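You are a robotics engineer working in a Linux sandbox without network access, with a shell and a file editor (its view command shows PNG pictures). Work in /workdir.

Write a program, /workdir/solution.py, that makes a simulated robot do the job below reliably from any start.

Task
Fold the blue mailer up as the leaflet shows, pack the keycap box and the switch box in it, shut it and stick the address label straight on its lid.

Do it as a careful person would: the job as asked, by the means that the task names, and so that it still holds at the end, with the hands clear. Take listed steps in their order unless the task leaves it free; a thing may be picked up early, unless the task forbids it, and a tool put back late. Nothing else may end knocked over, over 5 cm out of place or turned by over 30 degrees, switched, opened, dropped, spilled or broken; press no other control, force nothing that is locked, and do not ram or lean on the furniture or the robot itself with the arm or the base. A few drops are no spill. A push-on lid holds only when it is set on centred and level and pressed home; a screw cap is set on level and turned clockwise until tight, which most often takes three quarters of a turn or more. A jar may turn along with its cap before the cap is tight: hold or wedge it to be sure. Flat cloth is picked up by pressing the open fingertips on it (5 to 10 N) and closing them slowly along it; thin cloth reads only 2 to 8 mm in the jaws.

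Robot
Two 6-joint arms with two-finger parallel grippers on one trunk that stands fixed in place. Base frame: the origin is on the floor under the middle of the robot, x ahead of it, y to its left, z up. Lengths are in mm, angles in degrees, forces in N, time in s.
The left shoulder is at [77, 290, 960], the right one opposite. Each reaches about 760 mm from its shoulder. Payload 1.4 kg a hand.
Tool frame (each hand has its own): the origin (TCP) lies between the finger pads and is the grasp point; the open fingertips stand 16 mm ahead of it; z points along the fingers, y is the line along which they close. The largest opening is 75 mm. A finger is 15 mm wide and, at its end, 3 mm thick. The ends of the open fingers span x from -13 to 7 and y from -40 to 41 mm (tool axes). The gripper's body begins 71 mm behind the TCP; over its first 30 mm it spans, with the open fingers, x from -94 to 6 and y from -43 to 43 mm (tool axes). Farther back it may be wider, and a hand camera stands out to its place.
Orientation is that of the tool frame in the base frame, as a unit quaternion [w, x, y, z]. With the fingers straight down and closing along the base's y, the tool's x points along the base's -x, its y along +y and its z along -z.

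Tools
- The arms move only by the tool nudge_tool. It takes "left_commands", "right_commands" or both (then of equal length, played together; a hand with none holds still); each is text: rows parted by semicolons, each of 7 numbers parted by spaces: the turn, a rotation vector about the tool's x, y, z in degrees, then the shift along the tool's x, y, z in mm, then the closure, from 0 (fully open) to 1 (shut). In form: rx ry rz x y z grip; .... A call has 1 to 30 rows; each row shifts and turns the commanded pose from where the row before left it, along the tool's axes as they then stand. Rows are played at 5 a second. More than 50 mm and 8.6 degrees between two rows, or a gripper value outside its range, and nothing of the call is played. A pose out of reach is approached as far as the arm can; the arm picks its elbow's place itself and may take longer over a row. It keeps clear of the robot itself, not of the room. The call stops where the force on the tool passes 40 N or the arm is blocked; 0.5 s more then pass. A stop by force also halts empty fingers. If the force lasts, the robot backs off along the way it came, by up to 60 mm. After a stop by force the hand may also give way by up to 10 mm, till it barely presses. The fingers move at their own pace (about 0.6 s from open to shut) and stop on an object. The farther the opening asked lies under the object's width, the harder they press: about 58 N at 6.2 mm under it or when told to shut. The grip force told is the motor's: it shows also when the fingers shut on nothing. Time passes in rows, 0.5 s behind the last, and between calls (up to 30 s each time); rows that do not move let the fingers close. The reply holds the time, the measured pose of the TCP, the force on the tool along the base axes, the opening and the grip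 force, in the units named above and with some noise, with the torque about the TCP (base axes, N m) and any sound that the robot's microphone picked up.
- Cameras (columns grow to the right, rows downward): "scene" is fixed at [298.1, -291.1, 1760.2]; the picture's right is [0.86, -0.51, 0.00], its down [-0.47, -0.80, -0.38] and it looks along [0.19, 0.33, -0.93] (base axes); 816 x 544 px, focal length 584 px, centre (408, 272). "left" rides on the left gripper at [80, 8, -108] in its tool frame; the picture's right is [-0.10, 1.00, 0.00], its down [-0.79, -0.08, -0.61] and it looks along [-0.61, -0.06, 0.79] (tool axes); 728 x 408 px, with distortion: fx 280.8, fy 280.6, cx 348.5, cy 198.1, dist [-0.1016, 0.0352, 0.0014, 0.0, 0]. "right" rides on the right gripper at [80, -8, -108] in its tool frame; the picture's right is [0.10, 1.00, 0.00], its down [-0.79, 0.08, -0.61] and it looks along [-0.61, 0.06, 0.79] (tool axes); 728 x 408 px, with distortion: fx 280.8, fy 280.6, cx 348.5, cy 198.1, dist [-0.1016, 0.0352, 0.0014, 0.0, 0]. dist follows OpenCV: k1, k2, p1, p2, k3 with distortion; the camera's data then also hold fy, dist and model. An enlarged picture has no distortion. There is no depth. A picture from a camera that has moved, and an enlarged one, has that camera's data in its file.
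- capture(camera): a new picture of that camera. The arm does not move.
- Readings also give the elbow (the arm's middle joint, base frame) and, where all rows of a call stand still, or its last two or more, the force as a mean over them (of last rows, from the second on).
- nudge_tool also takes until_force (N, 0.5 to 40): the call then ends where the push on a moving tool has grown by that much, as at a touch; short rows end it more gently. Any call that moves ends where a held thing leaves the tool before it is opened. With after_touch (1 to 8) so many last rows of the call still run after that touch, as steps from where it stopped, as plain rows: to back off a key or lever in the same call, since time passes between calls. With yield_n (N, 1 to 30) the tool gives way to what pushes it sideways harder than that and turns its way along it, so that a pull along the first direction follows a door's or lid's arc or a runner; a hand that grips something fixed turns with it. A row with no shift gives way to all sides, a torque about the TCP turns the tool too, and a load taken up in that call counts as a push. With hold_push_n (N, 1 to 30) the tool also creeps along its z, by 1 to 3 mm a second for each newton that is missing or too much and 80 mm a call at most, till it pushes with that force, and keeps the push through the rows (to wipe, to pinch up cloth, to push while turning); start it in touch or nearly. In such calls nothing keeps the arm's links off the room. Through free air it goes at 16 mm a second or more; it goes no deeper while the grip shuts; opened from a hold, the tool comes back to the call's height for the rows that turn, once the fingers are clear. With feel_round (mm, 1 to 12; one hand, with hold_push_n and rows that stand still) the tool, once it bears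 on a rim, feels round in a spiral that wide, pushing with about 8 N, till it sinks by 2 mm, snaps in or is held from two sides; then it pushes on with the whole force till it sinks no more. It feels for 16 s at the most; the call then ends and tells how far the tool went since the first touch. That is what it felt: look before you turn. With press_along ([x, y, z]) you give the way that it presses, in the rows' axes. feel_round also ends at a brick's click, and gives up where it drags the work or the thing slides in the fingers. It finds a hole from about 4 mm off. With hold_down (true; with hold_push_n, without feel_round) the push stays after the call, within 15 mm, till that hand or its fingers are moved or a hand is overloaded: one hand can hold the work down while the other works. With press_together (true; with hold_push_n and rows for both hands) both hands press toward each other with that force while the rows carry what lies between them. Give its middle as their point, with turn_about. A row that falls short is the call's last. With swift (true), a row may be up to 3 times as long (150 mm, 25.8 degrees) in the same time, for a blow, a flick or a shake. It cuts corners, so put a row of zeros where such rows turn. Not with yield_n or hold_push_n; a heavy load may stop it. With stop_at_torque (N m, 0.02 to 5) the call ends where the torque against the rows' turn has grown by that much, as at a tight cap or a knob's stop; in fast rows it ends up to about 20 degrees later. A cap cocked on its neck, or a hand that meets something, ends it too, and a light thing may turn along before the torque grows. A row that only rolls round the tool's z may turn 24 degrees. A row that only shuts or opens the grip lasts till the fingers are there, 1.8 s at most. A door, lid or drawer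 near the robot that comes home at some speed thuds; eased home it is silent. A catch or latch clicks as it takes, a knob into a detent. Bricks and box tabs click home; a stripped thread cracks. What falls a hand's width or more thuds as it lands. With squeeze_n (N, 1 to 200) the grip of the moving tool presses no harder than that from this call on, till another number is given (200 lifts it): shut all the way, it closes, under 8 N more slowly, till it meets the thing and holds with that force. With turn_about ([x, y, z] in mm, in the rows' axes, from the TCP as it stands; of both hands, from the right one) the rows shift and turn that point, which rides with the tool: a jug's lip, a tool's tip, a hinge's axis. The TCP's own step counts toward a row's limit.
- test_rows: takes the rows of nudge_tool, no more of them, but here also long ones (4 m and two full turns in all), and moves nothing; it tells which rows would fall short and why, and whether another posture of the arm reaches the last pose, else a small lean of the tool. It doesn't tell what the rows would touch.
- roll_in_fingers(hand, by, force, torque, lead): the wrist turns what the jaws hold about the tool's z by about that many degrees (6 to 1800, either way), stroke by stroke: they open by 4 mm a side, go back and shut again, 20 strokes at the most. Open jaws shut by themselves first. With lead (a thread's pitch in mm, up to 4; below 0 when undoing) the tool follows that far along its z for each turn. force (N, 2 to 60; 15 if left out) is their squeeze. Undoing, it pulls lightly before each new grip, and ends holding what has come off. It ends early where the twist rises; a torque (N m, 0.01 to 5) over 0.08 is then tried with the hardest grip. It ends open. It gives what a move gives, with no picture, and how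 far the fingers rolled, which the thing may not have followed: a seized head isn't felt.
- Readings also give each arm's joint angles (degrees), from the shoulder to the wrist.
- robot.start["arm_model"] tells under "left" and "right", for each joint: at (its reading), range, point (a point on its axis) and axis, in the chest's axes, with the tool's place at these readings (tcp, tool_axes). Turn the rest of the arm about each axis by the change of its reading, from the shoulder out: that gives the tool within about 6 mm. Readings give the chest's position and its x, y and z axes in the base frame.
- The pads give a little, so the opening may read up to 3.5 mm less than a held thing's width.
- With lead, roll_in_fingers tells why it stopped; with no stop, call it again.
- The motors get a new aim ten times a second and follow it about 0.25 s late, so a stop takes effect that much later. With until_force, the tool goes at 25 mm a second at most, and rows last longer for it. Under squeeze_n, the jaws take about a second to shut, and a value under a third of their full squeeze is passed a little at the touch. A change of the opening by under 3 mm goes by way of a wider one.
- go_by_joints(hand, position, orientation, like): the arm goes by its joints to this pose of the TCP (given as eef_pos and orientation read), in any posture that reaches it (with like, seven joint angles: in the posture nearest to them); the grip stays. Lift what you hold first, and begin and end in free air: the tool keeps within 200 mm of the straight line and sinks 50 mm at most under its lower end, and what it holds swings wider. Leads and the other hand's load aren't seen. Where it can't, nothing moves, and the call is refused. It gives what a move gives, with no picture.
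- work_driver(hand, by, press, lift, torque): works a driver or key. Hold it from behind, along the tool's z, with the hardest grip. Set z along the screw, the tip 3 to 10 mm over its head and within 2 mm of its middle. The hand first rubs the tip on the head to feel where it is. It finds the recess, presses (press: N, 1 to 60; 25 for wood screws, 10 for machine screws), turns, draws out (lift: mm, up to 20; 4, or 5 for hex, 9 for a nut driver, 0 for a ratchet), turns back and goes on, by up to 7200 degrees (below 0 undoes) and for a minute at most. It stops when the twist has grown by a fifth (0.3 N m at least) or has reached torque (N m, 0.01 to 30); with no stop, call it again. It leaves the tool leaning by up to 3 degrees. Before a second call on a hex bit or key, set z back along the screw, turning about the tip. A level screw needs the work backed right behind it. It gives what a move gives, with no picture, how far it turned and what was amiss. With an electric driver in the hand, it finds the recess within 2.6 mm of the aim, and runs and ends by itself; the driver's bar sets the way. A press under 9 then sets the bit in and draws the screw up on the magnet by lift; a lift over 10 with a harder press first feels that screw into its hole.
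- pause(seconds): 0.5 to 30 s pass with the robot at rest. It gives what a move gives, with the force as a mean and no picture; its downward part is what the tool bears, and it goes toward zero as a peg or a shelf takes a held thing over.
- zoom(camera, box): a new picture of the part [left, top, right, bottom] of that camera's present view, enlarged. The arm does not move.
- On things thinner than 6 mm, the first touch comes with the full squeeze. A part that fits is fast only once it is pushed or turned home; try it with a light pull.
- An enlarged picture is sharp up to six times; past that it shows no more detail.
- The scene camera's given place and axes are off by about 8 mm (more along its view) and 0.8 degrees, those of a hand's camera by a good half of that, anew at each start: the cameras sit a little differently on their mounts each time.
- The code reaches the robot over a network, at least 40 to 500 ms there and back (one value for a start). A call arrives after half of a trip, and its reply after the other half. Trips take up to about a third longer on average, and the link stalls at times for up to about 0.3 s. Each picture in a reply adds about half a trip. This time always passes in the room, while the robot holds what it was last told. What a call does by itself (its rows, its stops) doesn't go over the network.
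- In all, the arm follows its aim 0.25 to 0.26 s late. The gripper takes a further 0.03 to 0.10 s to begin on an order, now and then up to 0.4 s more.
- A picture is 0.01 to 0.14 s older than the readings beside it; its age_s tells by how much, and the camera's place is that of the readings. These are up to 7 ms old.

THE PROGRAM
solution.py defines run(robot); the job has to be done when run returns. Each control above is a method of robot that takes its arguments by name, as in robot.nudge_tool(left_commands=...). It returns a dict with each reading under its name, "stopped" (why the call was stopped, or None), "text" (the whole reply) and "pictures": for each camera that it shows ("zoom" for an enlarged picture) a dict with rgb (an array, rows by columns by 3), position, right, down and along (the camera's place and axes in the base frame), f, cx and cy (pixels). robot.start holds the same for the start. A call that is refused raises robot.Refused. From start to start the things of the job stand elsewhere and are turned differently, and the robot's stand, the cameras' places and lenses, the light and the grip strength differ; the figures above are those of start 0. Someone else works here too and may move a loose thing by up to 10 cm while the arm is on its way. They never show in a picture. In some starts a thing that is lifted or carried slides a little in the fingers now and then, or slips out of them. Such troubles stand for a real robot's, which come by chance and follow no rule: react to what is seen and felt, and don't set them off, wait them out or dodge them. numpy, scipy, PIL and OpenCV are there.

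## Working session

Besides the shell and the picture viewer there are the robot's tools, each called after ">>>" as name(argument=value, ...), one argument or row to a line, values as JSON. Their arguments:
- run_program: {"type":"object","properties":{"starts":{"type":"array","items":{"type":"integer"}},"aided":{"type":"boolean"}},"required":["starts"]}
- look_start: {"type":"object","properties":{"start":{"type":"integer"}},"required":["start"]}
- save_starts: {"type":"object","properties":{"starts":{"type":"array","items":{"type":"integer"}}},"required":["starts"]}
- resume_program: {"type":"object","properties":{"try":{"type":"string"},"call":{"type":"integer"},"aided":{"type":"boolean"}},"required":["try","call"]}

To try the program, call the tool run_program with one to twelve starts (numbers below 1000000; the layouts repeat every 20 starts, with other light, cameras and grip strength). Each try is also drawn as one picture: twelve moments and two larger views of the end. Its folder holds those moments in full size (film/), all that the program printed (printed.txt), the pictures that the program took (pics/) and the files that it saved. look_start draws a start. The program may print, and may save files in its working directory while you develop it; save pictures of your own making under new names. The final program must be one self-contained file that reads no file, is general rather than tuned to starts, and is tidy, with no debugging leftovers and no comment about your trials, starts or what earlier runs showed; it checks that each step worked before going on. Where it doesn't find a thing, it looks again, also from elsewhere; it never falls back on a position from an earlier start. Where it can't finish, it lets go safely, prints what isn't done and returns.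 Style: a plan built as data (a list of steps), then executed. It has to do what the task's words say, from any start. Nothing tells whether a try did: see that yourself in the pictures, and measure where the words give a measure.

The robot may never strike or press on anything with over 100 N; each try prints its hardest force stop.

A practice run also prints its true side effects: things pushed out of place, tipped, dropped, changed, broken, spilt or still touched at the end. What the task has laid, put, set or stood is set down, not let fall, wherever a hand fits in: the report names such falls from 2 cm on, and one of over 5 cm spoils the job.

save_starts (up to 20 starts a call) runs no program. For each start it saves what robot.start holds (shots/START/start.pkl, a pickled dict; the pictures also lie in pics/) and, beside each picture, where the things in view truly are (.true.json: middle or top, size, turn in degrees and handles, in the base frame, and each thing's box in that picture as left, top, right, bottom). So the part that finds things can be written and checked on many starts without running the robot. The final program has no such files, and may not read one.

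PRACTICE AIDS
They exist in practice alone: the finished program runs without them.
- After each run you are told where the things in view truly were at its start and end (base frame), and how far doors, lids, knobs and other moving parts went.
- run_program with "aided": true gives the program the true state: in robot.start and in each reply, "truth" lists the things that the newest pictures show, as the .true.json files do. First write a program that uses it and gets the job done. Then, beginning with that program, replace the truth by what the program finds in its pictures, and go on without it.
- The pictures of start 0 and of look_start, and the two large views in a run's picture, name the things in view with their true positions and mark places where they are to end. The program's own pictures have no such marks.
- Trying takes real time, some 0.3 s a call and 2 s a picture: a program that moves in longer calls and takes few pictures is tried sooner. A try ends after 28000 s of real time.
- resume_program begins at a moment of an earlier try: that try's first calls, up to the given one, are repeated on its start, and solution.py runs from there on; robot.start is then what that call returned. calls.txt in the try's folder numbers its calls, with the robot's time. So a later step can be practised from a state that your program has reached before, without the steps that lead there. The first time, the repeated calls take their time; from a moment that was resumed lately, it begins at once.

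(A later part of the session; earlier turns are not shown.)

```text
truly, at the start (base frame, mm): blue mailer middle [391.0, 103.0, 742.0], turned -64.0 degrees; keycap box middle [572.0, 274.0, 751.0], turned 71.0 degrees; blue mailer inside top [394.0, 105.0, 743.0], turned -64.0 degrees; switch box middle [284.0, -122.0, 748.0], turned 158.0 degrees; address label middle [489.0, -210.0, 815.0], turned -68.0 degrees; blue mailer left outer wall middle [343.0, 201.0, 742.0], turned to 0.0 degrees (shut 90.0, open 0.0); blue mailer left wall top middle [329.0, 229.0, 742.0], turned to -0.0 degrees (shut 90.0, open 0.0); blue mailer left inner wall middle [315.0, 257.0, 742.0], turned to -0.0 degrees (shut 90.0, open 0.0); blue mailer left back ear middle [417.0, 226.0, 742.0], turned to 0.0 degrees (shut 90.0, open 0.0); blue mailer left front ear middle [278.0, 157.0, 741.0], turned to 0.0 degrees (shut 90.0, open 0.0); blue mailer right front ear middle [365.0, -20.0, 742.0], turned to -0.0 degrees (shut 90.0, open 0.0); blue mailer back wall middle [462.0, 138.0, 742.0], turned to 0.0 degrees (shut 90.0, open 0.0); blue mailer front wall middle [320.0, 68.0, 741.0], turned to 0.0 degrees (shut 90.0, open 0.0); blue mailer left lid wing middle [492.0, 252.0, 741.0], turned to 0.0 degrees (shut 90.0, open 0.0); blue mailer right inner wall middle [467.0, -52.0, 742.0], turned to -0.0 degrees (shut 90.0, open 0.0); blue mailer right wall top middle [453.0, -24.0, 742.0], turned to -0.0 degrees (shut 90.0, open 0.0)
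truly, at the end (base frame, mm): blue mailer middle [277.0, 69.0, 742.0], turned -68.0 degrees; keycap box middle [559.0, 270.0, 748.0], turned 54.0 degrees; blue mailer inside top [281.0, 71.0, 743.0], turned -68.0 degrees; switch box middle [266.0, -136.0, 748.0], turned 157.0 degrees; address label middle [489.0, -210.0, 815.0], turned -68.0 degrees; blue mailer tuck flap middle [485.0, 155.0, 756.0], turned to 36.0 degrees (shut 90.0, open 0.0); blue mailer lid middle [422.0, 129.0, 742.0], turned to -0.0 degrees (shut 90.0, open 0.0); blue mailer left lid wing middle [388.0, 212.0, 742.0], turned to 1.0 degrees (shut 90.0, open 0.0); blue mailer right lid wing middle [456.0, 46.0, 742.0], turned to 1.1 degrees (shut 90.0, open 0.0); blue mailer back wall middle [350.0, 99.0, 742.0], turned to -0.0 degrees (shut 90.0, open 0.0); blue mailer left back ear middle [311.0, 190.0, 742.0], turned to 0.3 degrees (shut 90.0, open 0.0); blue mailer right back ear middle [386.0, 7.0, 742.0], turned to 0.4 degrees (shut 90.0, open 0.0); blue mailer left outer wall middle [236.0, 170.0, 742.0], turned to 0.0 degrees (shut 90.0, open 0.0); blue mailer right outer wall middle [318.0, -32.0, 742.0], turned to 0.1 degrees (shut 90.0, open 0.0); blue mailer left wall top middle [224.0, 200.0, 742.0], turned to -0.0 degrees (shut 90.0, open 0.0); blue mailer right wall top middle [330.0, -61.0, 742.0], turned to 0.0 degrees (shut 90.0, open 0.0)
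truly, parts that move: blue mailer left outer wall turns from 90 (shut) to 0 (open) degrees: 0 at the start, 0 to 0.4 on the way, 0 at the end; blue mailer left wall top turns from 90 (shut) to 0 (open) degrees: -0 at the start, -0 to 0.1 on the way, -0 at the end; blue mailer left inner wall turns from 90 (shut) to 0 (open) degrees: -0 at the start, -0 to -0 on the way, 0 at the end; blue mailer left back ear turns from 90 (shut) to 0 (open) degrees: 0 at the start, 0 to 0.3 on the way, 0.3 at the end; blue mailer left front ear turns from 90 (shut) to 0 (open) degrees: 0 at the start, 0 to 0.1 on the way, 0 at the end; blue mailer right front ear turns from 90 (shut) to 0 (open) degrees: -0 at the start, -0 to 0.2 on the way, 0.2 at the end; blue mailer back wall turns from 90 (shut) to 0 (open) degrees: 0 at the start, -0.1 to 0.8 on the way, -0 at the end; blue mailer front wall turns from 90 (shut) to 0 (open) degrees: 0 at the start, 0 to 127.9 on the way, 68 at the end

start 4: the program ran to its end; ended at 180 s after 106 calls; force stops 0; side effects: none; picture: runs/076_start4/film.png
truly, at the start (base frame, mm): blue mailer middle [325.0, -43.0, 741.0], turned -59.0 degrees; keycap box middle [476.0, 233.0, 748.0], turned -90.0 degrees; blue mailer inside top [329.0, -41.0, 743.0], turned -59.0 degrees; switch box middle [267.0, -240.0, 748.0], turned -54.0 degrees; address label middle [514.0, -192.0, 815.0], turned -79.0 degrees; blue mailer left outer wall middle [269.0, 50.0, 741.0], turned to -0.0 degrees (shut 90.0, open 0.0); blue mailer left wall top middle [253.0, 78.0, 741.0], turned to -0.0 degrees (shut 90.0, open 0.0); blue mailer right front ear middle [310.0, -168.0, 741.0], turned to -0.0 degrees (shut 90.0, open 0.0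); blue mailer left inner wall middle [237.0, 104.0, 741.0], turned to -0.0 degrees (shut 90.0, open 0.0); blue mailer left front ear middle [208.0, 2.0, 741.0], turned to -0.0 degrees (shut 90.0, open 0.0); blue mailer left back ear middle [341.0, 82.0, 741.0], turned to 0.0 degrees (shut 90.0, open 0.0); blue mailer right wall top middle [398.0, -164.0, 741.0], turned to -0.0 degrees (shut 90.0, open 0.0); blue mailer right inner wall middle [414.0, -190.0, 741.0], turned to -0.0 degrees (shut 90.0, open 0.0); blue mailer right outer wall middle [381.0, -136.0, 741.0], turned to -0.0 degrees (shut 90.0, open 0.0); blue mailer front wall middle [258.0, -83.0, 741.0], turned to 0.0 degrees (shut 90.0, open 0.0); blue mailer back wall middle [393.0, -2.0, 741.0], turned to -0.0 degrees (shut 90.0, open 0.0)
truly, at the end (base frame, mm): blue mailer middle [367.0, -12.0, 742.0], turned -61.0 degrees; keycap box middle [476.0, 233.0, 748.0], turned -90.0 degrees; blue mailer inside top [370.0, -10.0, 743.0], turned -61.0 degrees; switch box middle [267.0, -240.0, 748.0], turned -54.0 degrees; address label middle [514.0, -192.0, 815.0], turned -79.0 degrees; blue mailer front wall middle [298.0, -49.0, 747.0], turned to 10.8 degrees (shut 90.0, open 0.0); blue mailer left front ear middle [252.0, 38.0, 747.0], turned to 0.0 degrees (shut 90.0, open 0.0); blue mailer left outer wall middle [315.0, 84.0, 742.0], turned to 0.1 degrees (shut 90.0, open 0.0); blue mailer right front ear middle [346.0, -136.0, 747.0], turned to 0.0 degrees (shut 90.0, open 0.0); blue mailer left wall top middle [300.0, 112.0, 742.0], turned to -0.0 degrees (shut 90.0, open 0.0); blue mailer right outer wall middle [419.0, -108.0, 742.0], turned to 0.2 degrees (shut 90.0, open 0.0); blue mailer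 back wall middle [436.0, 26.0, 742.0], turned to -0.1 degrees (shut 90.0, open 0.0); blue mailer left inner wall middle [285.0, 139.0, 742.0], turned to 0.0 degrees (shut 90.0, open 0.0); blue mailer left back ear middle [388.0, 112.0, 742.0], turned to 0.1 degrees (shut 90.0, open 0.0); blue mailer right wall top middle [434.0, -136.0, 742.0], turned to 0.0 degrees (shut 90.0, open 0.0); blue mailer right back ear middle [482.0, -62.0, 742.0], turned to 0.2 degrees (shut 90.0, open 0.0)
truly, parts that move: blue mailer left outer wall turns from 90 (shut) to 0 (open) degrees: -0 at the start, -0 to 0.5 on the way, 0.1 at the end; blue mailer left wall top turns from 90 (shut) to 0 (open) degrees: -0 at the start, -0 to -0 on the way, -0 at the end; blue mailer right front ear turns from 90 (shut) to 0 (open) degrees: -0 at the start, -0 to -0 on the way, 0 at the end; blue mailer left inner wall turns from 90 (shut) to 0 (open) degrees: -0 at the start, -0 to -0 on the way, 0 at the end; blue mailer left front ear turns from 90 (shut) to 0 (open) degrees: -0 at the start, -0 to -0 on the way, 0 at the end; blue mailer left back ear turns from 90 (shut) to 0 (open) degrees: 0 at the start, 0 to 0.1 on the way, 0.1 at the end; blue mailer right wall top turns from 90 (shut) to 0 (open) degrees: -0 at the start, -0.1 to -0 on the way, 0 at the end; blue mailer right inner wall turns from 90 (shut) to 0 (open) degrees: -0 at the start, -0 to -0 on the way, -0 at the end

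start 5: the program ran to its end; ended at 301 s after 183 calls; force stops 0; side effects: none; picture: runs/076_start5/film.png
truly, at the start (base frame, mm): blue mailer middle [430.0, -76.0, 741.0], turned -67.0 degrees; keycap box middle [578.0, 202.0, 748.0], turned -137.0 degrees; blue mailer inside top [434.0, -74.0, 743.0], turned -67.0 degrees; switch box middle [422.0, -321.0, 748.0], turned -163.0 degrees; address label middle [590.0, -292.0, 815.0], turned -96.0 degrees; blue mailer right front ear middle [398.0, -197.0, 741.0], turned to -0.0 degrees (shut 90.0, open 0.0); blue mailer left front ear middle [320.0, -16.0, 741.0], turned to -0.0 degrees (shut 90.0, open 0.0); blue mailer left inner wall middle [362.0, 82.0, 741.0], turned to -0.0 degrees (shut 90.0, open 0.0); blue mailer left wall top middle [374.0, 54.0, 741.0], turned to -0.0 degrees (shut 90.0, open 0.0); blue mailer front wall middle [358.0, -107.0, 741.0], turned to 0.0 degrees (shut 90.0, open 0.0); blue mailer left outer wall middle [387.0, 24.0, 741.0], turned to -0.0 degrees (shut 90.0, open 0.0); blue mailer right outer wall middle [473.0, -176.0, 741.0], turned to -0.0 degrees (shut 90.0, open 0.0); blue mailer right wall top middle [486.0, -205.0, 741.0], turned to -0.0 degrees (shut 90.0, open 0.0); blue mailer right inner wall middle [498.0, -234.0, 741.0], turned to -0.0 degrees (shut 90.0, open 0.0); blue mailer left back ear middle [462.0, 46.0, 741.0], turned to 0.0 degrees (shut 90.0, open 0.0); blue mailer right back ear middle [540.0, -136.0, 741.0], turned to 0.0 degrees (shut 90.0, open 0.0)
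truly, at the end (base frame, mm): blue mailer middle [417.0, -4.0, 742.0], turned -51.0 degrees; keycap box middle [544.0, 262.0, 748.0], turned -123.0 degrees; blue mailer inside top [420.0, -1.0, 743.0], turned -51.0 degrees; switch box middle [422.0, -321.0, 748.0], turned -163.0 degrees; address label middle [590.0, -292.0, 815.0], turned -96.0 degrees; blue mailer front wall middle [356.0, -52.0, 748.0], turned to 13.0 degrees (shut 90.0, open 0.0); blue mailer left front ear middle [295.0, 26.0, 748.0], turned to 0.4 degrees (shut 90.0, open 0.0); blue mailer left outer wall middle [348.0, 81.0, 742.0], turned to 0.1 degrees (shut 90.0, open 0.0); blue mailer right front ear middle [418.0, -129.0, 748.0], turned to 0.4 degrees (shut 90.0, open 0.0); blue mailer left wall top middle [329.0, 106.0, 742.0], turned to -0.0 degrees (shut 90.0, open 0.0); blue mailer right outer wall middle [485.0, -89.0, 742.0], turned to 0.2 degrees (shut 90.0, open 0.0); blue mailer back wall middle [478.0, 46.0, 742.0], turned to -0.0 degrees (shut 90.0, open 0.0); blue mailer left inner wall middle [309.0, 131.0, 742.0], turned to 0.0 degrees (shut 90.0, open 0.0); blue mailer left back ear middle [415.0, 122.0, 742.0], turned to 0.3 degrees (shut 90.0, open 0.0); blue mailer right wall top middle [505.0, -114.0, 742.0], turned to -0.1 degrees (shut 90.0, open 0.0); blue mailer right back ear middle [539.0, -32.0, 742.0], turned to 0.1 degrees (shut 90.0, open 0.0)
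truly, parts that move: blue mailer right front ear turns from 90 (shut) to 0 (open) degrees: -0 at the start, -0 to 0.5 on the way, 0.4 at the end; blue mailer left front ear turns from 90 (shut) to 0 (open) degrees: -0 at the start, -0 to 0.4 on the way, 0.4 at the end; blue mailer left inner wall turns from 90 (shut) to 0 (open) degrees: -0 at the start, -0 to -0 on the way, 0 at the end; blue mailer left wall top turns from 90 (shut) to 0 (open) degrees: -0 at the start, -0 to -0 on the way, -0 at the end; blue mailer front wall turns from 90 (shut) to 0 (open) degrees: 0 at the start, -0.3 to 13.2 on the way, 13 at the end; blue mailer left outer wall turns from 90 (shut) to 0 (open) degrees: -0 at the start, -0 to 0.3 on the way, 0.1 at the end; blue mailer right outer wall turns from 90 (shut) to 0 (open) degrees: -0 at the start, -0 to 0.3 on the way, 0.2 at the end; blue mailer right wall top turns from 90 (shut) to 0 (open) degrees: -0 at the start, -0.1 to -0 on the way, -0.1 at the end

start 6: the program ran to its end; ended at 41 s after 37 calls; force stops 0; side effects: none; picture: runs/076_start6/film.png
truly, at the start (base frame, mm): blue mailer middle [301.0, 111.0, 741.0], turned -69.0 degrees; keycap box middle [584.0, 268.0, 748.0], turned 54.0 degrees; blue mailer inside top [305.0, 112.0, 743.0], turned -69.0 degrees; switch box middle [441.0, -108.0, 748.0], turned -34.0 degrees; address label middle [535.0, -73.0, 815.0], turned -88.0 degrees; blue mailer left back ear middle [337.0, 231.0, 741.0], turned to 0.0 degrees (shut 90.0, open 0.0); blue mailer left outer wall middle [261.0, 212.0, 741.0], turned to -0.0 degrees (shut 90.0, open 0.0); blue mailer back wall middle [375.0, 140.0, 741.0], turned to -0.0 degrees (shut 90.0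, open 0.0); blue mailer left wall top middle [250.0, 242.0, 741.0], turned to -0.0 degrees (shut 90.0, open 0.0); blue mailer left lid wing middle [414.0, 251.0, 741.0], turned to 0.0 degrees (shut 90.0, open 0.0); blue mailer left inner wall middle [238.0, 271.0, 741.0], turned to -0.0 degrees (shut 90.0, open 0.0); blue mailer lid middle [447.0, 168.0, 741.0], turned to -0.0 degrees (shut 90.0, open 0.0); blue mailer left front ear middle [193.0, 175.0, 741.0], turned to -0.0 degrees (shut 90.0, open 0.0); blue mailer front wall middle [228.0, 82.0, 741.0], turned to 0.0 degrees (shut 90.0, open 0.0); blue mailer right back ear middle [409.0, 47.0, 741.0], turned to 0.0 degrees (shut 90.0, open 0.0); blue mailer tuck flap middle [515.0, 194.0, 741.0], turned to -0.0 degrees (shut 90.0, open 0.0)
truly, at the end (base frame, mm): blue mailer middle [315.0, 137.0, 742.0], turned -74.0 degrees; keycap box middle [584.0, 268.0, 748.0], turned 54.0 degrees; blue mailer inside top [319.0, 138.0, 743.0], turned -74.0 degrees; switch box middle [441.0, -108.0, 748.0], turned -34.0 degrees; address label middle [535.0, -73.0, 815.0], turned -88.0 degrees; blue mailer front wall middle [239.0, 115.0, 742.0], turned to 0.1 degrees (shut 90.0, open 0.0); blue mailer left front ear middle [213.0, 210.0, 742.0], turned to 0.0 degrees (shut 90.0, open 0.0); blue mailer left outer wall middle [285.0, 241.0, 742.0], turned to 0.0 degrees (shut 90.0, open 0.0); blue mailer right front ear middle [268.0, 20.0, 742.0], turned to 0.0 degrees (shut 90.0, open 0.0); blue mailer right outer wall middle [345.0, 32.0, 742.0], turned to 0.1 degrees (shut 90.0, open 0.0); blue mailer back wall middle [391.0, 159.0, 742.0], turned to -0.0 degrees (shut 90.0, open 0.0); blue mailer left back ear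 middle [362.0, 253.0, 742.0], turned to 0.0 degrees (shut 90.0, open 0.0); blue mailer right wall top middle [354.0, 1.0, 742.0], turned to 0.0 degrees (shut 90.0, open 0.0); blue mailer right back ear middle [417.0, 63.0, 742.0], turned to 0.2 degrees (shut 90.0, open 0.0); blue mailer right inner wall middle [363.0, -28.0, 742.0], turned to 0.0 degrees (shut 90.0, open 0.0); blue mailer lid middle [465.0, 180.0, 742.0], turned to -0.0 degrees (shut 90.0, open 0.0)
truly, parts that move: blue mailer left back ear turns from 90 (shut) to 0 (open) degrees: 0 at the start, 0 to 0 on the way, 0 at the end; blue mailer left outer wall turns from 90 (shut) to 0 (open) degrees: -0 at the start, -0 to -0 on the way, 0 at the end; blue mailer back wall turns from 90 (shut) to 0 (open) degrees: -0 at the start, -0 to -0 on the way, -0 at the end; blue mailer left wall top turns from 90 (shut) to 0 (open) degrees: -0 at the start, -0 to -0 on the way, -0 at the end; blue mailer left lid wing turns from 90 (shut) to 0 (open) degrees: 0 at the start, 0 to 0 on the way, 0 at the end; blue mailer left inner wall turns from 90 (shut) to 0 (open) degrees: -0 at the start, -0 to -0 on the way, -0 at the end; blue mailer lid turns from 90 (shut) to 0 (open) degrees: -0 at the start, -0 to -0 on the way, -0 at the end; blue mailer left front ear turns from 90 (shut) to 0 (open) degrees: -0 at the start, -0 to -0 on the way, 0 at the end

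start 7: the program ran to its end; ended at 74 s after 49 calls; force stops 0; side effects: none; picture: runs/076_start7/film.png
truly, at the start (base frame, mm): blue mailer middle [344.0, 116.0, 741.0], turned -94.0 degrees; keycap box middle [550.0, 369.0, 748.0], turned 58.0 degrees; blue mailer inside top [348.0, 115.0, 743.0], turned -94.0 degrees; switch box middle [297.0, -141.0, 748.0], turned 44.0 degrees; address label middle [437.0, -98.0, 815.0], turned -118.0 degrees; blue mailer left outer wall middle [351.0, 224.0, 741.0], turned to -0.0 degrees (shut 90.0, open 0.0); blue mailer left wall top middle [353.0, 256.0, 741.0], turned to -0.0 degrees (shut 90.0, open 0.0); blue mailer left front ear middle [273.0, 219.0, 741.0], turned to -0.0 degrees (shut 90.0, open 0.0); blue mailer left inner wall middle [355.0, 287.0, 741.0], turned to -0.0 degrees (shut 90.0, open 0.0); blue mailer left back ear middle [428.0, 209.0, 741.0], turned to 0.0 degrees (shut 90.0, open 0.0); blue mailer front wall middle [266.0, 121.0, 741.0], turned to 0.0 degrees (shut 90.0, open 0.0); blue mailer back wall middle [423.0, 111.0, 741.0], turned to -0.0 degrees (shut 90.0, open 0.0); blue mailer left lid wing middle [506.0, 195.0, 741.0], turned to 0.0 degrees (shut 90.0, open 0.0); processor middle [445.0, -465.0, 757.0], turned -90.0 degrees; blue mailer lid middle [500.0, 106.0, 741.0], turned to -0.0 degrees (shut 90.0, open 0.0); chip heat sink middle [445.0, -395.0, 748.0], turned -90.0 degrees
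truly, at the end (base frame, mm): blue mailer middle [323.0, 121.0, 742.0], turned -91.0 degrees; keycap box middle [550.0, 369.0, 748.0], turned 58.0 degrees; blue mailer inside top [327.0, 121.0, 743.0], turned -91.0 degrees; switch box middle [297.0, -141.0, 748.0], turned 44.0 degrees; address label middle [437.0, -98.0, 815.0], turned -118.0 degrees; blue mailer front wall middle [244.0, 123.0, 742.0], turned to 0.3 degrees (shut 90.0, open 0.0); blue mailer left front ear middle [247.0, 222.0, 742.0], turned to 0.0 degrees (shut 90.0, open 0.0); blue mailer left outer wall middle [325.0, 230.0, 742.0], turned to 0.1 degrees (shut 90.0, open 0.0); blue mailer right front ear middle [244.0, 24.0, 742.0], turned to 0.0 degrees (shut 90.0, open 0.0); blue mailer left wall top middle [326.0, 262.0, 742.0], turned to -0.0 degrees (shut 90.0, open 0.0); blue mailer right outer wall middle [321.0, 12.0, 742.0], turned to 0.1 degrees (shut 90.0, open 0.0); blue mailer back wall middle [402.0, 120.0, 742.0], turned to -0.0 degrees (shut 90.0, open 0.0); blue mailer left inner wall middle [326.0, 293.0, 742.0], turned to -0.0 degrees (shut 90.0, open 0.0); blue mailer left back ear middle [402.0, 219.0, 742.0], turned to 0.0 degrees (shut 90.0, open 0.0); blue mailer right wall top middle [320.0, -20.0, 742.0], turned to -0.0 degrees (shut 90.0, open 0.0); blue mailer right back ear middle [399.0, 21.0, 742.0], turned to 0.1 degrees (shut 90.0, open 0.0)
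truly, parts that move: blue mailer left outer wall turns from 90 (shut) to 0 (open) degrees: -0 at the start, -0 to 0.1 on the way, 0.1 at the end; blue mailer left wall top turns from 90 (shut) to 0 (open) degrees: -0 at the start, -0 to -0 on the way, -0 at the end; blue mailer left front ear turns from 90 (shut) to 0 (open) degrees: -0 at the start, -0 to -0 on the way, 0 at the end; blue mailer left inner wall turns from 90 (shut) to 0 (open) degrees: -0 at the start, -0 to -0 on the way, -0 at the end; blue mailer left back ear turns from 90 (shut) to 0 (open) degrees: 0 at the start, 0 to 0 on the way, 0 at the end; blue mailer front wall turns from 90 (shut) to 0 (open) degrees: 0 at the start, 0 to 0.3 on the way, 0.3 at the end; blue mailer back wall turns from 90 (shut) to 0 (open) degrees: -0 at the start, -0 to 0.1 on the way, -0 at the end; blue mailer left lid wing turns from 90 (shut) to 0 (open) degrees: 0 at the start, 0 to 0 on the way, 0 at the end

start 8: the program ran to its end; ended at 51 s after 40 calls; force stops 0; side effects: post box front is still touched; post box right front ear is still touched; picture: runs/076_start8/film.png
truly, at the start (base frame, mm): blue mailer middle [345.0, 106.0, 741.0], turned -128.0 degrees; keycap box middle [542.0, 237.0, 748.0], turned 1.0 degrees; blue mailer inside top [348.0, 104.0, 743.0], turned -128.0 degrees; switch box middle [243.0, -206.0, 748.0], turned -69.0 degrees; address label middle [375.0, -178.0, 815.0], turned -120.0 degrees; blue mailer front wall middle [283.0, 154.0, 741.0], turned to 0.0 degrees (shut 90.0, open 0.0); blue mailer right back ear middle [346.0, -20.0, 741.0], turned to 0.0 degrees (shut 90.0, open 0.0); label feeder middle [413.0, -199.0, 777.0], turned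 -120.0 degrees; blue mailer right inner wall middle [240.0, -29.0, 741.0], turned to -0.0 degrees (shut 90.0, open 0.0); blue mailer right wall top middle [259.0, -5.0, 741.0], turned to -0.0 degrees (shut 90.0, open 0.0); blue mailer right lid wing middle [414.0, -61.0, 741.0], turned to 0.0 degrees (shut 90.0, open 0.0); blue mailer left front ear middle [345.0, 232.0, 741.0], turned to -0.0 degrees (shut 90.0, open 0.0); blue mailer right front ear middle [223.0, 76.0, 741.0], turned to -0.0 degrees (shut 90.0, open 0.0); blue mailer right outer wall middle [278.0, 20.0, 741.0], turned to -0.0 degrees (shut 90.0, open 0.0); blue mailer left outer wall middle [412.0, 192.0, 741.0], turned to -0.0 degrees (shut 90.0, open 0.0); blue mailer back wall middle [408.0, 57.0, 741.0], turned to -0.0 degrees (shut 90.0, open 0.0)
truly, at the end (base frame, mm): blue mailer middle [332.0, 103.0, 742.0], turned -123.0 degrees; keycap box middle [542.0, 237.0, 748.0], turned 1.0 degrees; blue mailer inside top [335.0, 101.0, 743.0], turned -123.0 degrees; switch box middle [243.0, -206.0, 748.0], turned -69.0 degrees; address label middle [375.0, -178.0, 815.0], turned -120.0 degrees; blue mailer right front ear middle [213.0, 62.0, 742.0], turned to 0.1 degrees (shut 90.0, open 0.0); blue mailer front wall middle [266.0, 145.0, 742.0], turned to -0.1 degrees (shut 90.0, open 0.0); blue mailer right outer wall middle [272.0, 11.0, 742.0], turned to 0.6 degrees (shut 90.0, open 0.0); blue mailer right wall top middle [255.0, -16.0, 742.0], turned to -0.0 degrees (shut 90.0, open 0.0); blue mailer right inner wall middle [238.0, -42.0, 742.0], turned to -0.0 degrees (shut 90.0, open 0.0); blue mailer left front ear middle [320.0, 228.0, 742.0], turned to 0.2 degrees (shut 90.0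, open 0.0); blue mailer right back ear middle [343.0, -22.0, 742.0], turned to 0.1 degrees (shut 90.0, open 0.0); blue mailer back wall middle [398.0, 60.0, 742.0], turned to 0.1 degrees (shut 90.0, open 0.0); blue mailer left outer wall middle [391.0, 194.0, 742.0], turned to 0.0 degrees (shut 90.0, open 0.0); blue mailer left wall top middle [408.0, 221.0, 742.0], turned to 0.0 degrees (shut 90.0, open 0.0); blue mailer left back ear middle [451.0, 144.0, 742.0], turned to 0.2 degrees (shut 90.0, open 0.0)
truly, parts that move: blue mailer front wall turns from 90 (shut) to 0 (open) degrees: 0 at the start, -0.1 to 0.1 on the way, -0.1 at the end; blue mailer right back ear turns from 90 (shut) to 0 (open) degrees: 0 at the start, 0 to 0.1 on the way, 0.1 at the end; blue mailer right inner wall turns from 90 (shut) to 0 (open) degrees: -0 at the start, -0 to -0 on the way, -0 at the end; blue mailer right wall top turns from 90 (shut) to 0 (open) degrees: -0 at the start, -0 to -0 on the way, -0 at the end; blue mailer right lid wing turns from 90 (shut) to 0 (open) degrees: 0 at the start, 0 to 0 on the way, 0 at the end; blue mailer left front ear turns from 90 (shut) to 0 (open) degrees: -0 at the start, -0 to 0.2 on the way, 0.2 at the end; blue mailer right front ear turns from 90 (shut) to 0 (open) degrees: -0 at the start, -0 to 0.1 on the way, 0.1 at the end; blue mailer right outer wall turns from 90 (shut) to 0 (open) degrees: -0 at the start, -0 to 0.6 on the way, 0.6 at the end

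start 9: the program ran to its end; ended at 275 s after 194 calls; force stops 0; side effects: none; picture: runs/076_start9/film.png
truly, at the start (base frame, mm): blue mailer middle [317.0, 11.0, 741.0], turned -77.0 degrees; keycap box middle [559.0, 189.0, 748.0], turned 117.0 degrees; blue mailer inside top [321.0, 12.0, 743.0], turned -77.0 degrees; switch box middle [251.0, -333.0, 748.0], turned 101.0 degrees; address label middle [383.0, -243.0, 815.0], turned -101.0 degrees; blue mailer left outer wall middle [293.0, 117.0, 741.0], turned to -0.0 degrees (shut 90.0, open 0.0); blue mailer left back ear middle [371.0, 124.0, 741.0], turned to 0.0 degrees (shut 90.0, open 0.0); blue mailer left wall top middle [286.0, 148.0, 741.0], turned to -0.0 degrees (shut 90.0, open 0.0); blue mailer back wall middle [395.0, 28.0, 741.0], turned to -0.0 degrees (shut 90.0, open 0.0); blue mailer left front ear middle [220.0, 90.0, 741.0], turned to -0.0 degrees (shut 90.0, open 0.0); blue mailer front wall middle [241.0, -7.0, 741.0], turned to 0.0 degrees (shut 90.0, open 0.0); blue mailer left inner wall middle [279.0, 178.0, 741.0], turned to -0.0 degrees (shut 90.0, open 0.0); label feeder middle [425.0, -252.0, 777.0], turned -101.0 degrees; blue mailer left lid wing middle [450.0, 133.0, 741.0], turned to 0.0 degrees (shut 90.0, open 0.0); blue mailer lid middle [470.0, 45.0, 741.0], turned to -0.0 degrees (shut 90.0, open 0.0); blue mailer right inner wall middle [355.0, -157.0, 741.0], turned to -0.0 degrees (shut 90.0, open 0.0)
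truly, at the end (base frame, mm): blue mailer middle [249.0, 27.0, 742.0], turned -73.0 degrees; keycap box middle [555.0, 202.0, 748.0], turned 98.0 degrees; blue mailer inside top [253.0, 28.0, 743.0], turned -73.0 degrees; switch box middle [251.0, -333.0, 748.0], turned 101.0 degrees; address label middle [383.0, -243.0, 815.0], turned -101.0 degrees; blue mailer tuck flap middle [462.0, 91.0, 760.0], turned to 47.0 degrees (shut 90.0, open 0.0); blue mailer lid middle [399.0, 72.0, 742.0], turned to -0.0 degrees (shut 90.0, open 0.0); blue mailer left lid wing middle [373.0, 158.0, 742.0], turned to 0.5 degrees (shut 90.0, open 0.0); blue mailer right lid wing middle [425.0, -14.0, 742.0], turned to 0.8 degrees (shut 90.0, open 0.0); blue mailer back wall middle [325.0, 50.0, 742.0], turned to -0.0 degrees (shut 90.0, open 0.0); blue mailer left back ear middle [295.0, 144.0, 742.0], turned to 0.4 degrees (shut 90.0, open 0.0); blue mailer right back ear middle [352.0, -45.0, 742.0], turned to 0.5 degrees (shut 90.0, open 0.0); blue mailer left outer wall middle [218.0, 131.0, 742.0], turned to 0.0 degrees (shut 90.0, open 0.0); blue plug middle [341.0, 314.0, 748.0], turned 90.0 degrees; blue mailer right outer wall middle [281.0, -77.0, 742.0], turned to 0.1 degrees (shut 90.0, open 0.0); blue mailer left wall top middle [209.0, 162.0, 742.0], turned to 0.0 degrees (shut 90.0, open 0.0)
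truly, parts that move: blue mailer left outer wall turns from 90 (shut) to 0 (open) degrees: -0 at the start, -0 to 0.5 on the way, 0 at the end; blue mailer left back ear turns from 90 (shut) to 0 (open) degrees: 0 at the start, 0 to 0.4 on the way, 0.4 at the end; blue mailer left wall top turns from 90 (shut) to 0 (open) degrees: -0 at the start, -0 to -0 on the way, 0 at the end; blue mailer back wall turns from 90 (shut) to 0 (open) degrees: -0 at the start, -0.1 to 0.7 on the way, -0 at the end; blue mailer left front ear turns from 90 (shut) to 0 (open) degrees: -0 at the start, -0 to -0 on the way, 0 at the end; blue mailer front wall turns from 90 (shut) to 0 (open) degrees: 0 at the start, 0 to 127.7 on the way, 69.5 at the end; blue mailer left inner wall turns from 90 (shut) to 0 (open) degrees: -0 at the start, -0 to -0 on the way, 0 at the end; blue mailer left lid wing turns from 90 (shut) to 0 (open) degrees: 0 at the start, 0 to 0.5 on the way, 0.5 at the end
```

```bash
cd /workdir; ./sum
```

```text
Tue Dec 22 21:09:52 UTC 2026
076_start0: ## 1 calibrate the left arm call 4 t 2.5 cpu 2
      TROUBLE 1 Trouble("the left hand's camera didn't see enough") ['calibrate:raise Trouble(f"the {side} hand\'s camera']
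076_start1: ## 4 raise the front wall call 23 t 28.0 cpu 4
      ! 33 ["left hand out of reach, approached as far as the arm can: row 1 (row 1: the arm would meet the robot's body; short by 15.0 mm and 1.0 degrees)"]
      TROUBLE 4 Trouble('the left arm was stopped (out of reach)') ['raise_flap:self.stroke(side, [down.but(z * Z) for z', 'stroke:self.move(side, [aim.placed(self.arms[si', 'move:self.play(side, self.steps(side, aims, s']
076_start2: ## 1 calibrate the left arm call 4 t 3.6 cpu 2
      TROUBLE 1 Trouble("the left hand's camera didn't see enough") ['calibrate:raise Trouble(f"the {side} hand\'s camera']
076_start3: ## 5 raise the tuck flap call 75 t 99.7 cpu 8
      TROUBLE 5 Trouble("the tuck flap doesn't come up") ['raise_flap:raise Trouble(f"the {flap} flap doesn\'t ']
076_start4: ## 4 raise the front wall call 27 t 38.2 cpu 5
      TROUBLE 4 Trouble("the front flap doesn't come up") ['raise_flap:raise Trouble(f"the {flap} flap doesn\'t ']
076_start5: ## 4 raise the front wall call 27 t 30.6 cpu 4
      TROUBLE 4 Trouble("the front flap doesn't come up") ['raise_flap:raise Trouble(f"the {flap} flap doesn\'t ']
076_start6: ## 4 raise the front wall call 26 t 26.5 cpu 4
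      ! 36 ["left hand out of reach, approached as far as the arm can: row 5 (row 5: the arm would meet the robot's body; short by 5.0 mm and 1.0 degrees)"]
      TROUBLE 4 Trouble('the left arm was stopped (out of reach)') ['raise_flap:self.stroke(side, [down.but(z * Z) for z', 'stroke:self.move(side, [aim.placed(self.arms[si', 'move:self.play(side, self.steps(side, aims, s']
076_start7: ## 4 raise the front wall call 29 t 39.5 cpu 4
      ! 48 ["left hand out of reach, approached as far as the arm can: row 6 (row 6: the arm would meet the robot's body; short by 5.0 mm and 1.0 degrees)"]
      TROUBLE 4 Trouble('the left arm was stopped (out of reach)') ['raise_flap:self.stroke(side, [down.but(z * Z) for z', 'stroke:self.move(side, [aim.placed(self.arms[si', 'move:self.play(side, self.steps(side, aims, s']
076_start8: ## 4 raise the front wall call 29 t 32.9 cpu 5
      ! 39 ["left hand out of reach, approached as far as the arm can: row 6 (row 6: the arm would meet the robot's body; short by 5.0 mm and 1.0 degrees)"]
      TROUBLE 4 Trouble('the left arm was stopped (out of reach)') ['raise_flap:self.stroke(side, [down.but(z * Z) for z', 'stroke:self.move(side, [aim.placed(self.arms[si', 'move:self.play(side, self.steps(side, aims, s']
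076_start9: ## 5 raise the tuck flap call 97 t 132.5 cpu 9
      TROUBLE 5 Trouble("the tuck flap doesn't come up") ['raise_flap:raise Trouble(f"the {flap} flap doesn\'t ']
```

```bash
cd /workdir && wc -l src/*.py && cat mk sum show && cat tmp/dev.py && cat tmp/r.py
```

```text
  119 src/belief.py
  227 src/bench.py
  134 src/find.py
  395 src/job.py
  117 src/kin.py
   87 src/model.py
  196 src/motion.py
  142 src/room.py
  186 src/strokes.py
  184 src/vision.py
 1787 total
#!/bin/bash
cd /workdir; (for f in $(cat src/ORDER); do cat src/$f; done; cat tmp/dev.py "$@") > solution.py; python3 -m py_compile solution.py; date
#!/bin/bash
cd /workdir; n=${B:-$(ls runs | tail -1 | cut -c1-3)}; date
for d in runs/${n}_*; do echo "${d#runs/}: $(grep '^##' $d/log.txt | tail -1)"; grep -E 'TROUBLE|^   !' $d/log.txt | grep -v "heard: click'\]\|left the tool" | cut -c1-${W:-230} | sed 's/^ */      /'; done
#!/bin/bash
# show logs of the newest batch (or batch $B), from step $1 on, for starts $2...
cd /workdir; n=${B:-$(ls runs | tail -1 | cut -c1-3)}; from=$1; shift; date
for d in $(if [ $# = 0 ]; then ls -d runs/${n}_*; else for s in "$@"; do echo runs/${n}_start$s; done; fi); do echo "=== $d"; sed -n "/^## $from /,/^## ${TO:-99} /p" $d/log.txt | grep -Ev "${SKIP:-XXXX}" | cut -c1-${W:-200}; done

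# ---- development helpers
import pickle,time,os,sys,traceback
np.set_printoptions(suppress=True,linewidth=200,precision=1)
cv2.setNumThreads(1)
_out=open('log.txt','w');L,R='left','right'
def say(*a): print(*a,file=_out,flush=True)
SHORT={'front wall':'front','back wall':'back','lid':'lid','tuck flap':'tuck'}
for _s in SIGN:
    for _a,_b in [('front ear','front ear'),('back ear','back ear'),('lid wing','wing'),('outer wall','outer'),('wall top','top'),('inner wall','inner')]: SHORT[f'{_s} {_a}']=f'{_s} {_b}'
def abbr(n): return ''.join(w[0] for w in n.split()).upper() if ' ' in n else n
class Spy:
    def __init__(self,robot,n=0):
        self.r=robot;self.n=n;self.start=self.reply=robot.start;self.Refused=robot.Refused;self.t=0;self.fresh={}
    def __getattr__(self,k):
        f=getattr(self.r,k)
        def g(**kw):
            self.n+=1
            r=self.reply=f(**kw);self.t=r.get('t',self.t)
            if r.get('pictures'): self.fresh={t['name']:t for t in r.get('truth',[])}
            odd=[l for l in r['text'].splitlines() if k in('nudge_tool','go_by_joints','pause') and not l.startswith(('t:','left_','right_','chest','left joints allow','right joints allow','stops so far'))]
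            if odd: say('   !',self.n,odd)
            return r
        return g
    def angles(self):
        A={SHORT[n[12:]]:t['now'] for n,t in self.fresh.items() if n[12:] in SHORT};m=self.fresh.get('blue mailer')
        for n,t in self.fresh.items():
            if n.endswith(' ear') and m and n.split()[3] not in A:
                s,w=n.split()[2:4];v=rot((0,0,-m['yaw']))@t['axis']*SIGN[s]*(1 if w=='back' else -1);A[w]=np.degrees(np.arctan2(v[2],v[1]*(1 if w=='back' else -1)))
        return A
def ints(v): return ','.join(f'{x:.0f}' for x in v)
def cmp(b,label=''):
    m=b.robot.fresh.get('blue mailer');A=b.robot.angles();B=b.belief;last=b.__dict__.setdefault('shown',{})
    e=f"err {ints(B.get('mailer')-(*m['centre'][:2],m['yaw']))}"+(f" TILT {m['tilt']}" if m['tilt']>1 else '') if m else ''
    show=[k for k,v in B.angles().items() if abs(v-last.get(k,0))>2.5 or abs(A.get(k,v)-v)>3.5]
    say(' ',b.robot.n,label,ints(B.get('mailer')),e,' '.join(f'{abbr(k)}={b.angle(k):.0f}'+(f'/{A[k]:.0f}' if k in A else '') for k in show));last.update({k:b.angle(k) for k in show})
def hpeek(b,side,label='',w=80):
    b.picture(side,apply(b.tool(side),[(x,y,z) for x,z in((25,30),(-15,-15)) for y in(-w,w)]));cmp(b,f'hpeek {label} w={b.arms[side].opening}')
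def peek(b,label=''): b.picture('scene',b.card(),40);cmp(b,f'peek {label}')
def where(b,side,label=''):
    a=b.arms[side];M=inv(a.frame)
    say('    ',side,label,'aim',ints(apply(M@a.aim.T,TIP)),'is',ints(apply(M@b.tool(side),TIP)),'lag',inverse(side,a.told)[0]-a.q,'w',a.opening)
CLS={k:globals()[k] for k in('Block','Clutter','Job','Arm','Aim','Belief','View')}
def dump(o):
    if type(o).__name__ in CLS: return ('@',type(o).__name__,{k:dump(v) for k,v in o.__dict__.items() if k not in('robot','rgb','open')})
    if isinstance(o,dict): return {k:dump(v) for k,v in o.items()}
    if isinstance(o,list): return [dump(v) for v in o]
    return o.astype(np.float32) if isinstance(o,np.ndarray) and o.size>20000 else o
def undump(o):
    if isinstance(o,tuple) and len(o)==3 and isinstance(o[0],str) and o[0]=='@':
        c=CLS[o[1]];x=c.__new__(c);x.__dict__.update({k:undump(v) for k,v in o[2].items()});return x
    if isinstance(o,dict): return {k:undump(v) for k,v in o.items()}
    if isinstance(o,list): return [undump(v) for v in o]
    return o
import gzip
def save(b,name):
    with gzip.open(f'ck_{name}.pkl','wb',1) as f: pickle.dump((b.robot.n,dump(b)),f)
def load(robot,run,name):
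    n,d=pickle.load(gzip.open(f'/workdir/runs/{run}/ck_{name}.pkl'));b=undump(d);b.robot=Spy(robot,n);return b
_pics=open('looks.pkl','wb')
def _wrap():
    look,picture,pinch,best=Bench.look,Body.picture,Bench.pinch,Bench.best_site
    def look2(b,name,*a,**k):
        r=look(b,name,*a,**k);f=b.belief.fits;cmp(b,f"{name[0]}{'' if r else ' UNSEEN'} {f.sum()}/{len(f)}");return r
    def picture2(b,*a,**k):
        v=picture(b,*a,**k);pickle.dump(dict(n=b.robot.n,view=dump(v),gain=b.gains[v.name],open=cv2.imencode('.png',v.open)[1],belief=dump(b.belief),truth=b.robot.fresh,tools={s:b.tool(s) for s in SIGN}),_pics);_pics.flush();return v
    def pinch2(b,side,*a):
        w=pinch(b,side,*a)
        if PINCH: where(b,side,f'pinch {b.robot.n}')
        return w
    def best2(b,*a,**k): r=best(b,*a,**k);say('   site',ints(r[0]),round(r[1]));return r
    Bench.look,Body.picture,Bench.pinch,Bench.best_site=look2,picture2,pinch2,best2
_wrap();PINCH=1
def steps(b,first=0,last=99,tries=1):
    for i,(name,f,args) in list(enumerate(PLAN))[first:last+1]:
        say(f'## {i} {name} call {b.robot.n} t {b.robot.t} cpu {time.process_time():.0f}')
        if i>3: save(b,i)
        for k in range(tries):
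            try:
                if k: b.recover()
                f(b,*args);break
            except Exception as e: say('TROUBLE',i,repr(e),[f'{x.name}:{x.line[:40]}' for x in traceback.extract_tb(e.__traceback__)[1:4]])
        else: peek(b,'failed');return
    say(f'## {i+1} DONE call {b.robot.n} t {b.robot.t} cpu {time.process_time():.0f}');save(b,i+1)

def run(robot):
    b=Job(Spy(robot));steps(b,0,7)
```

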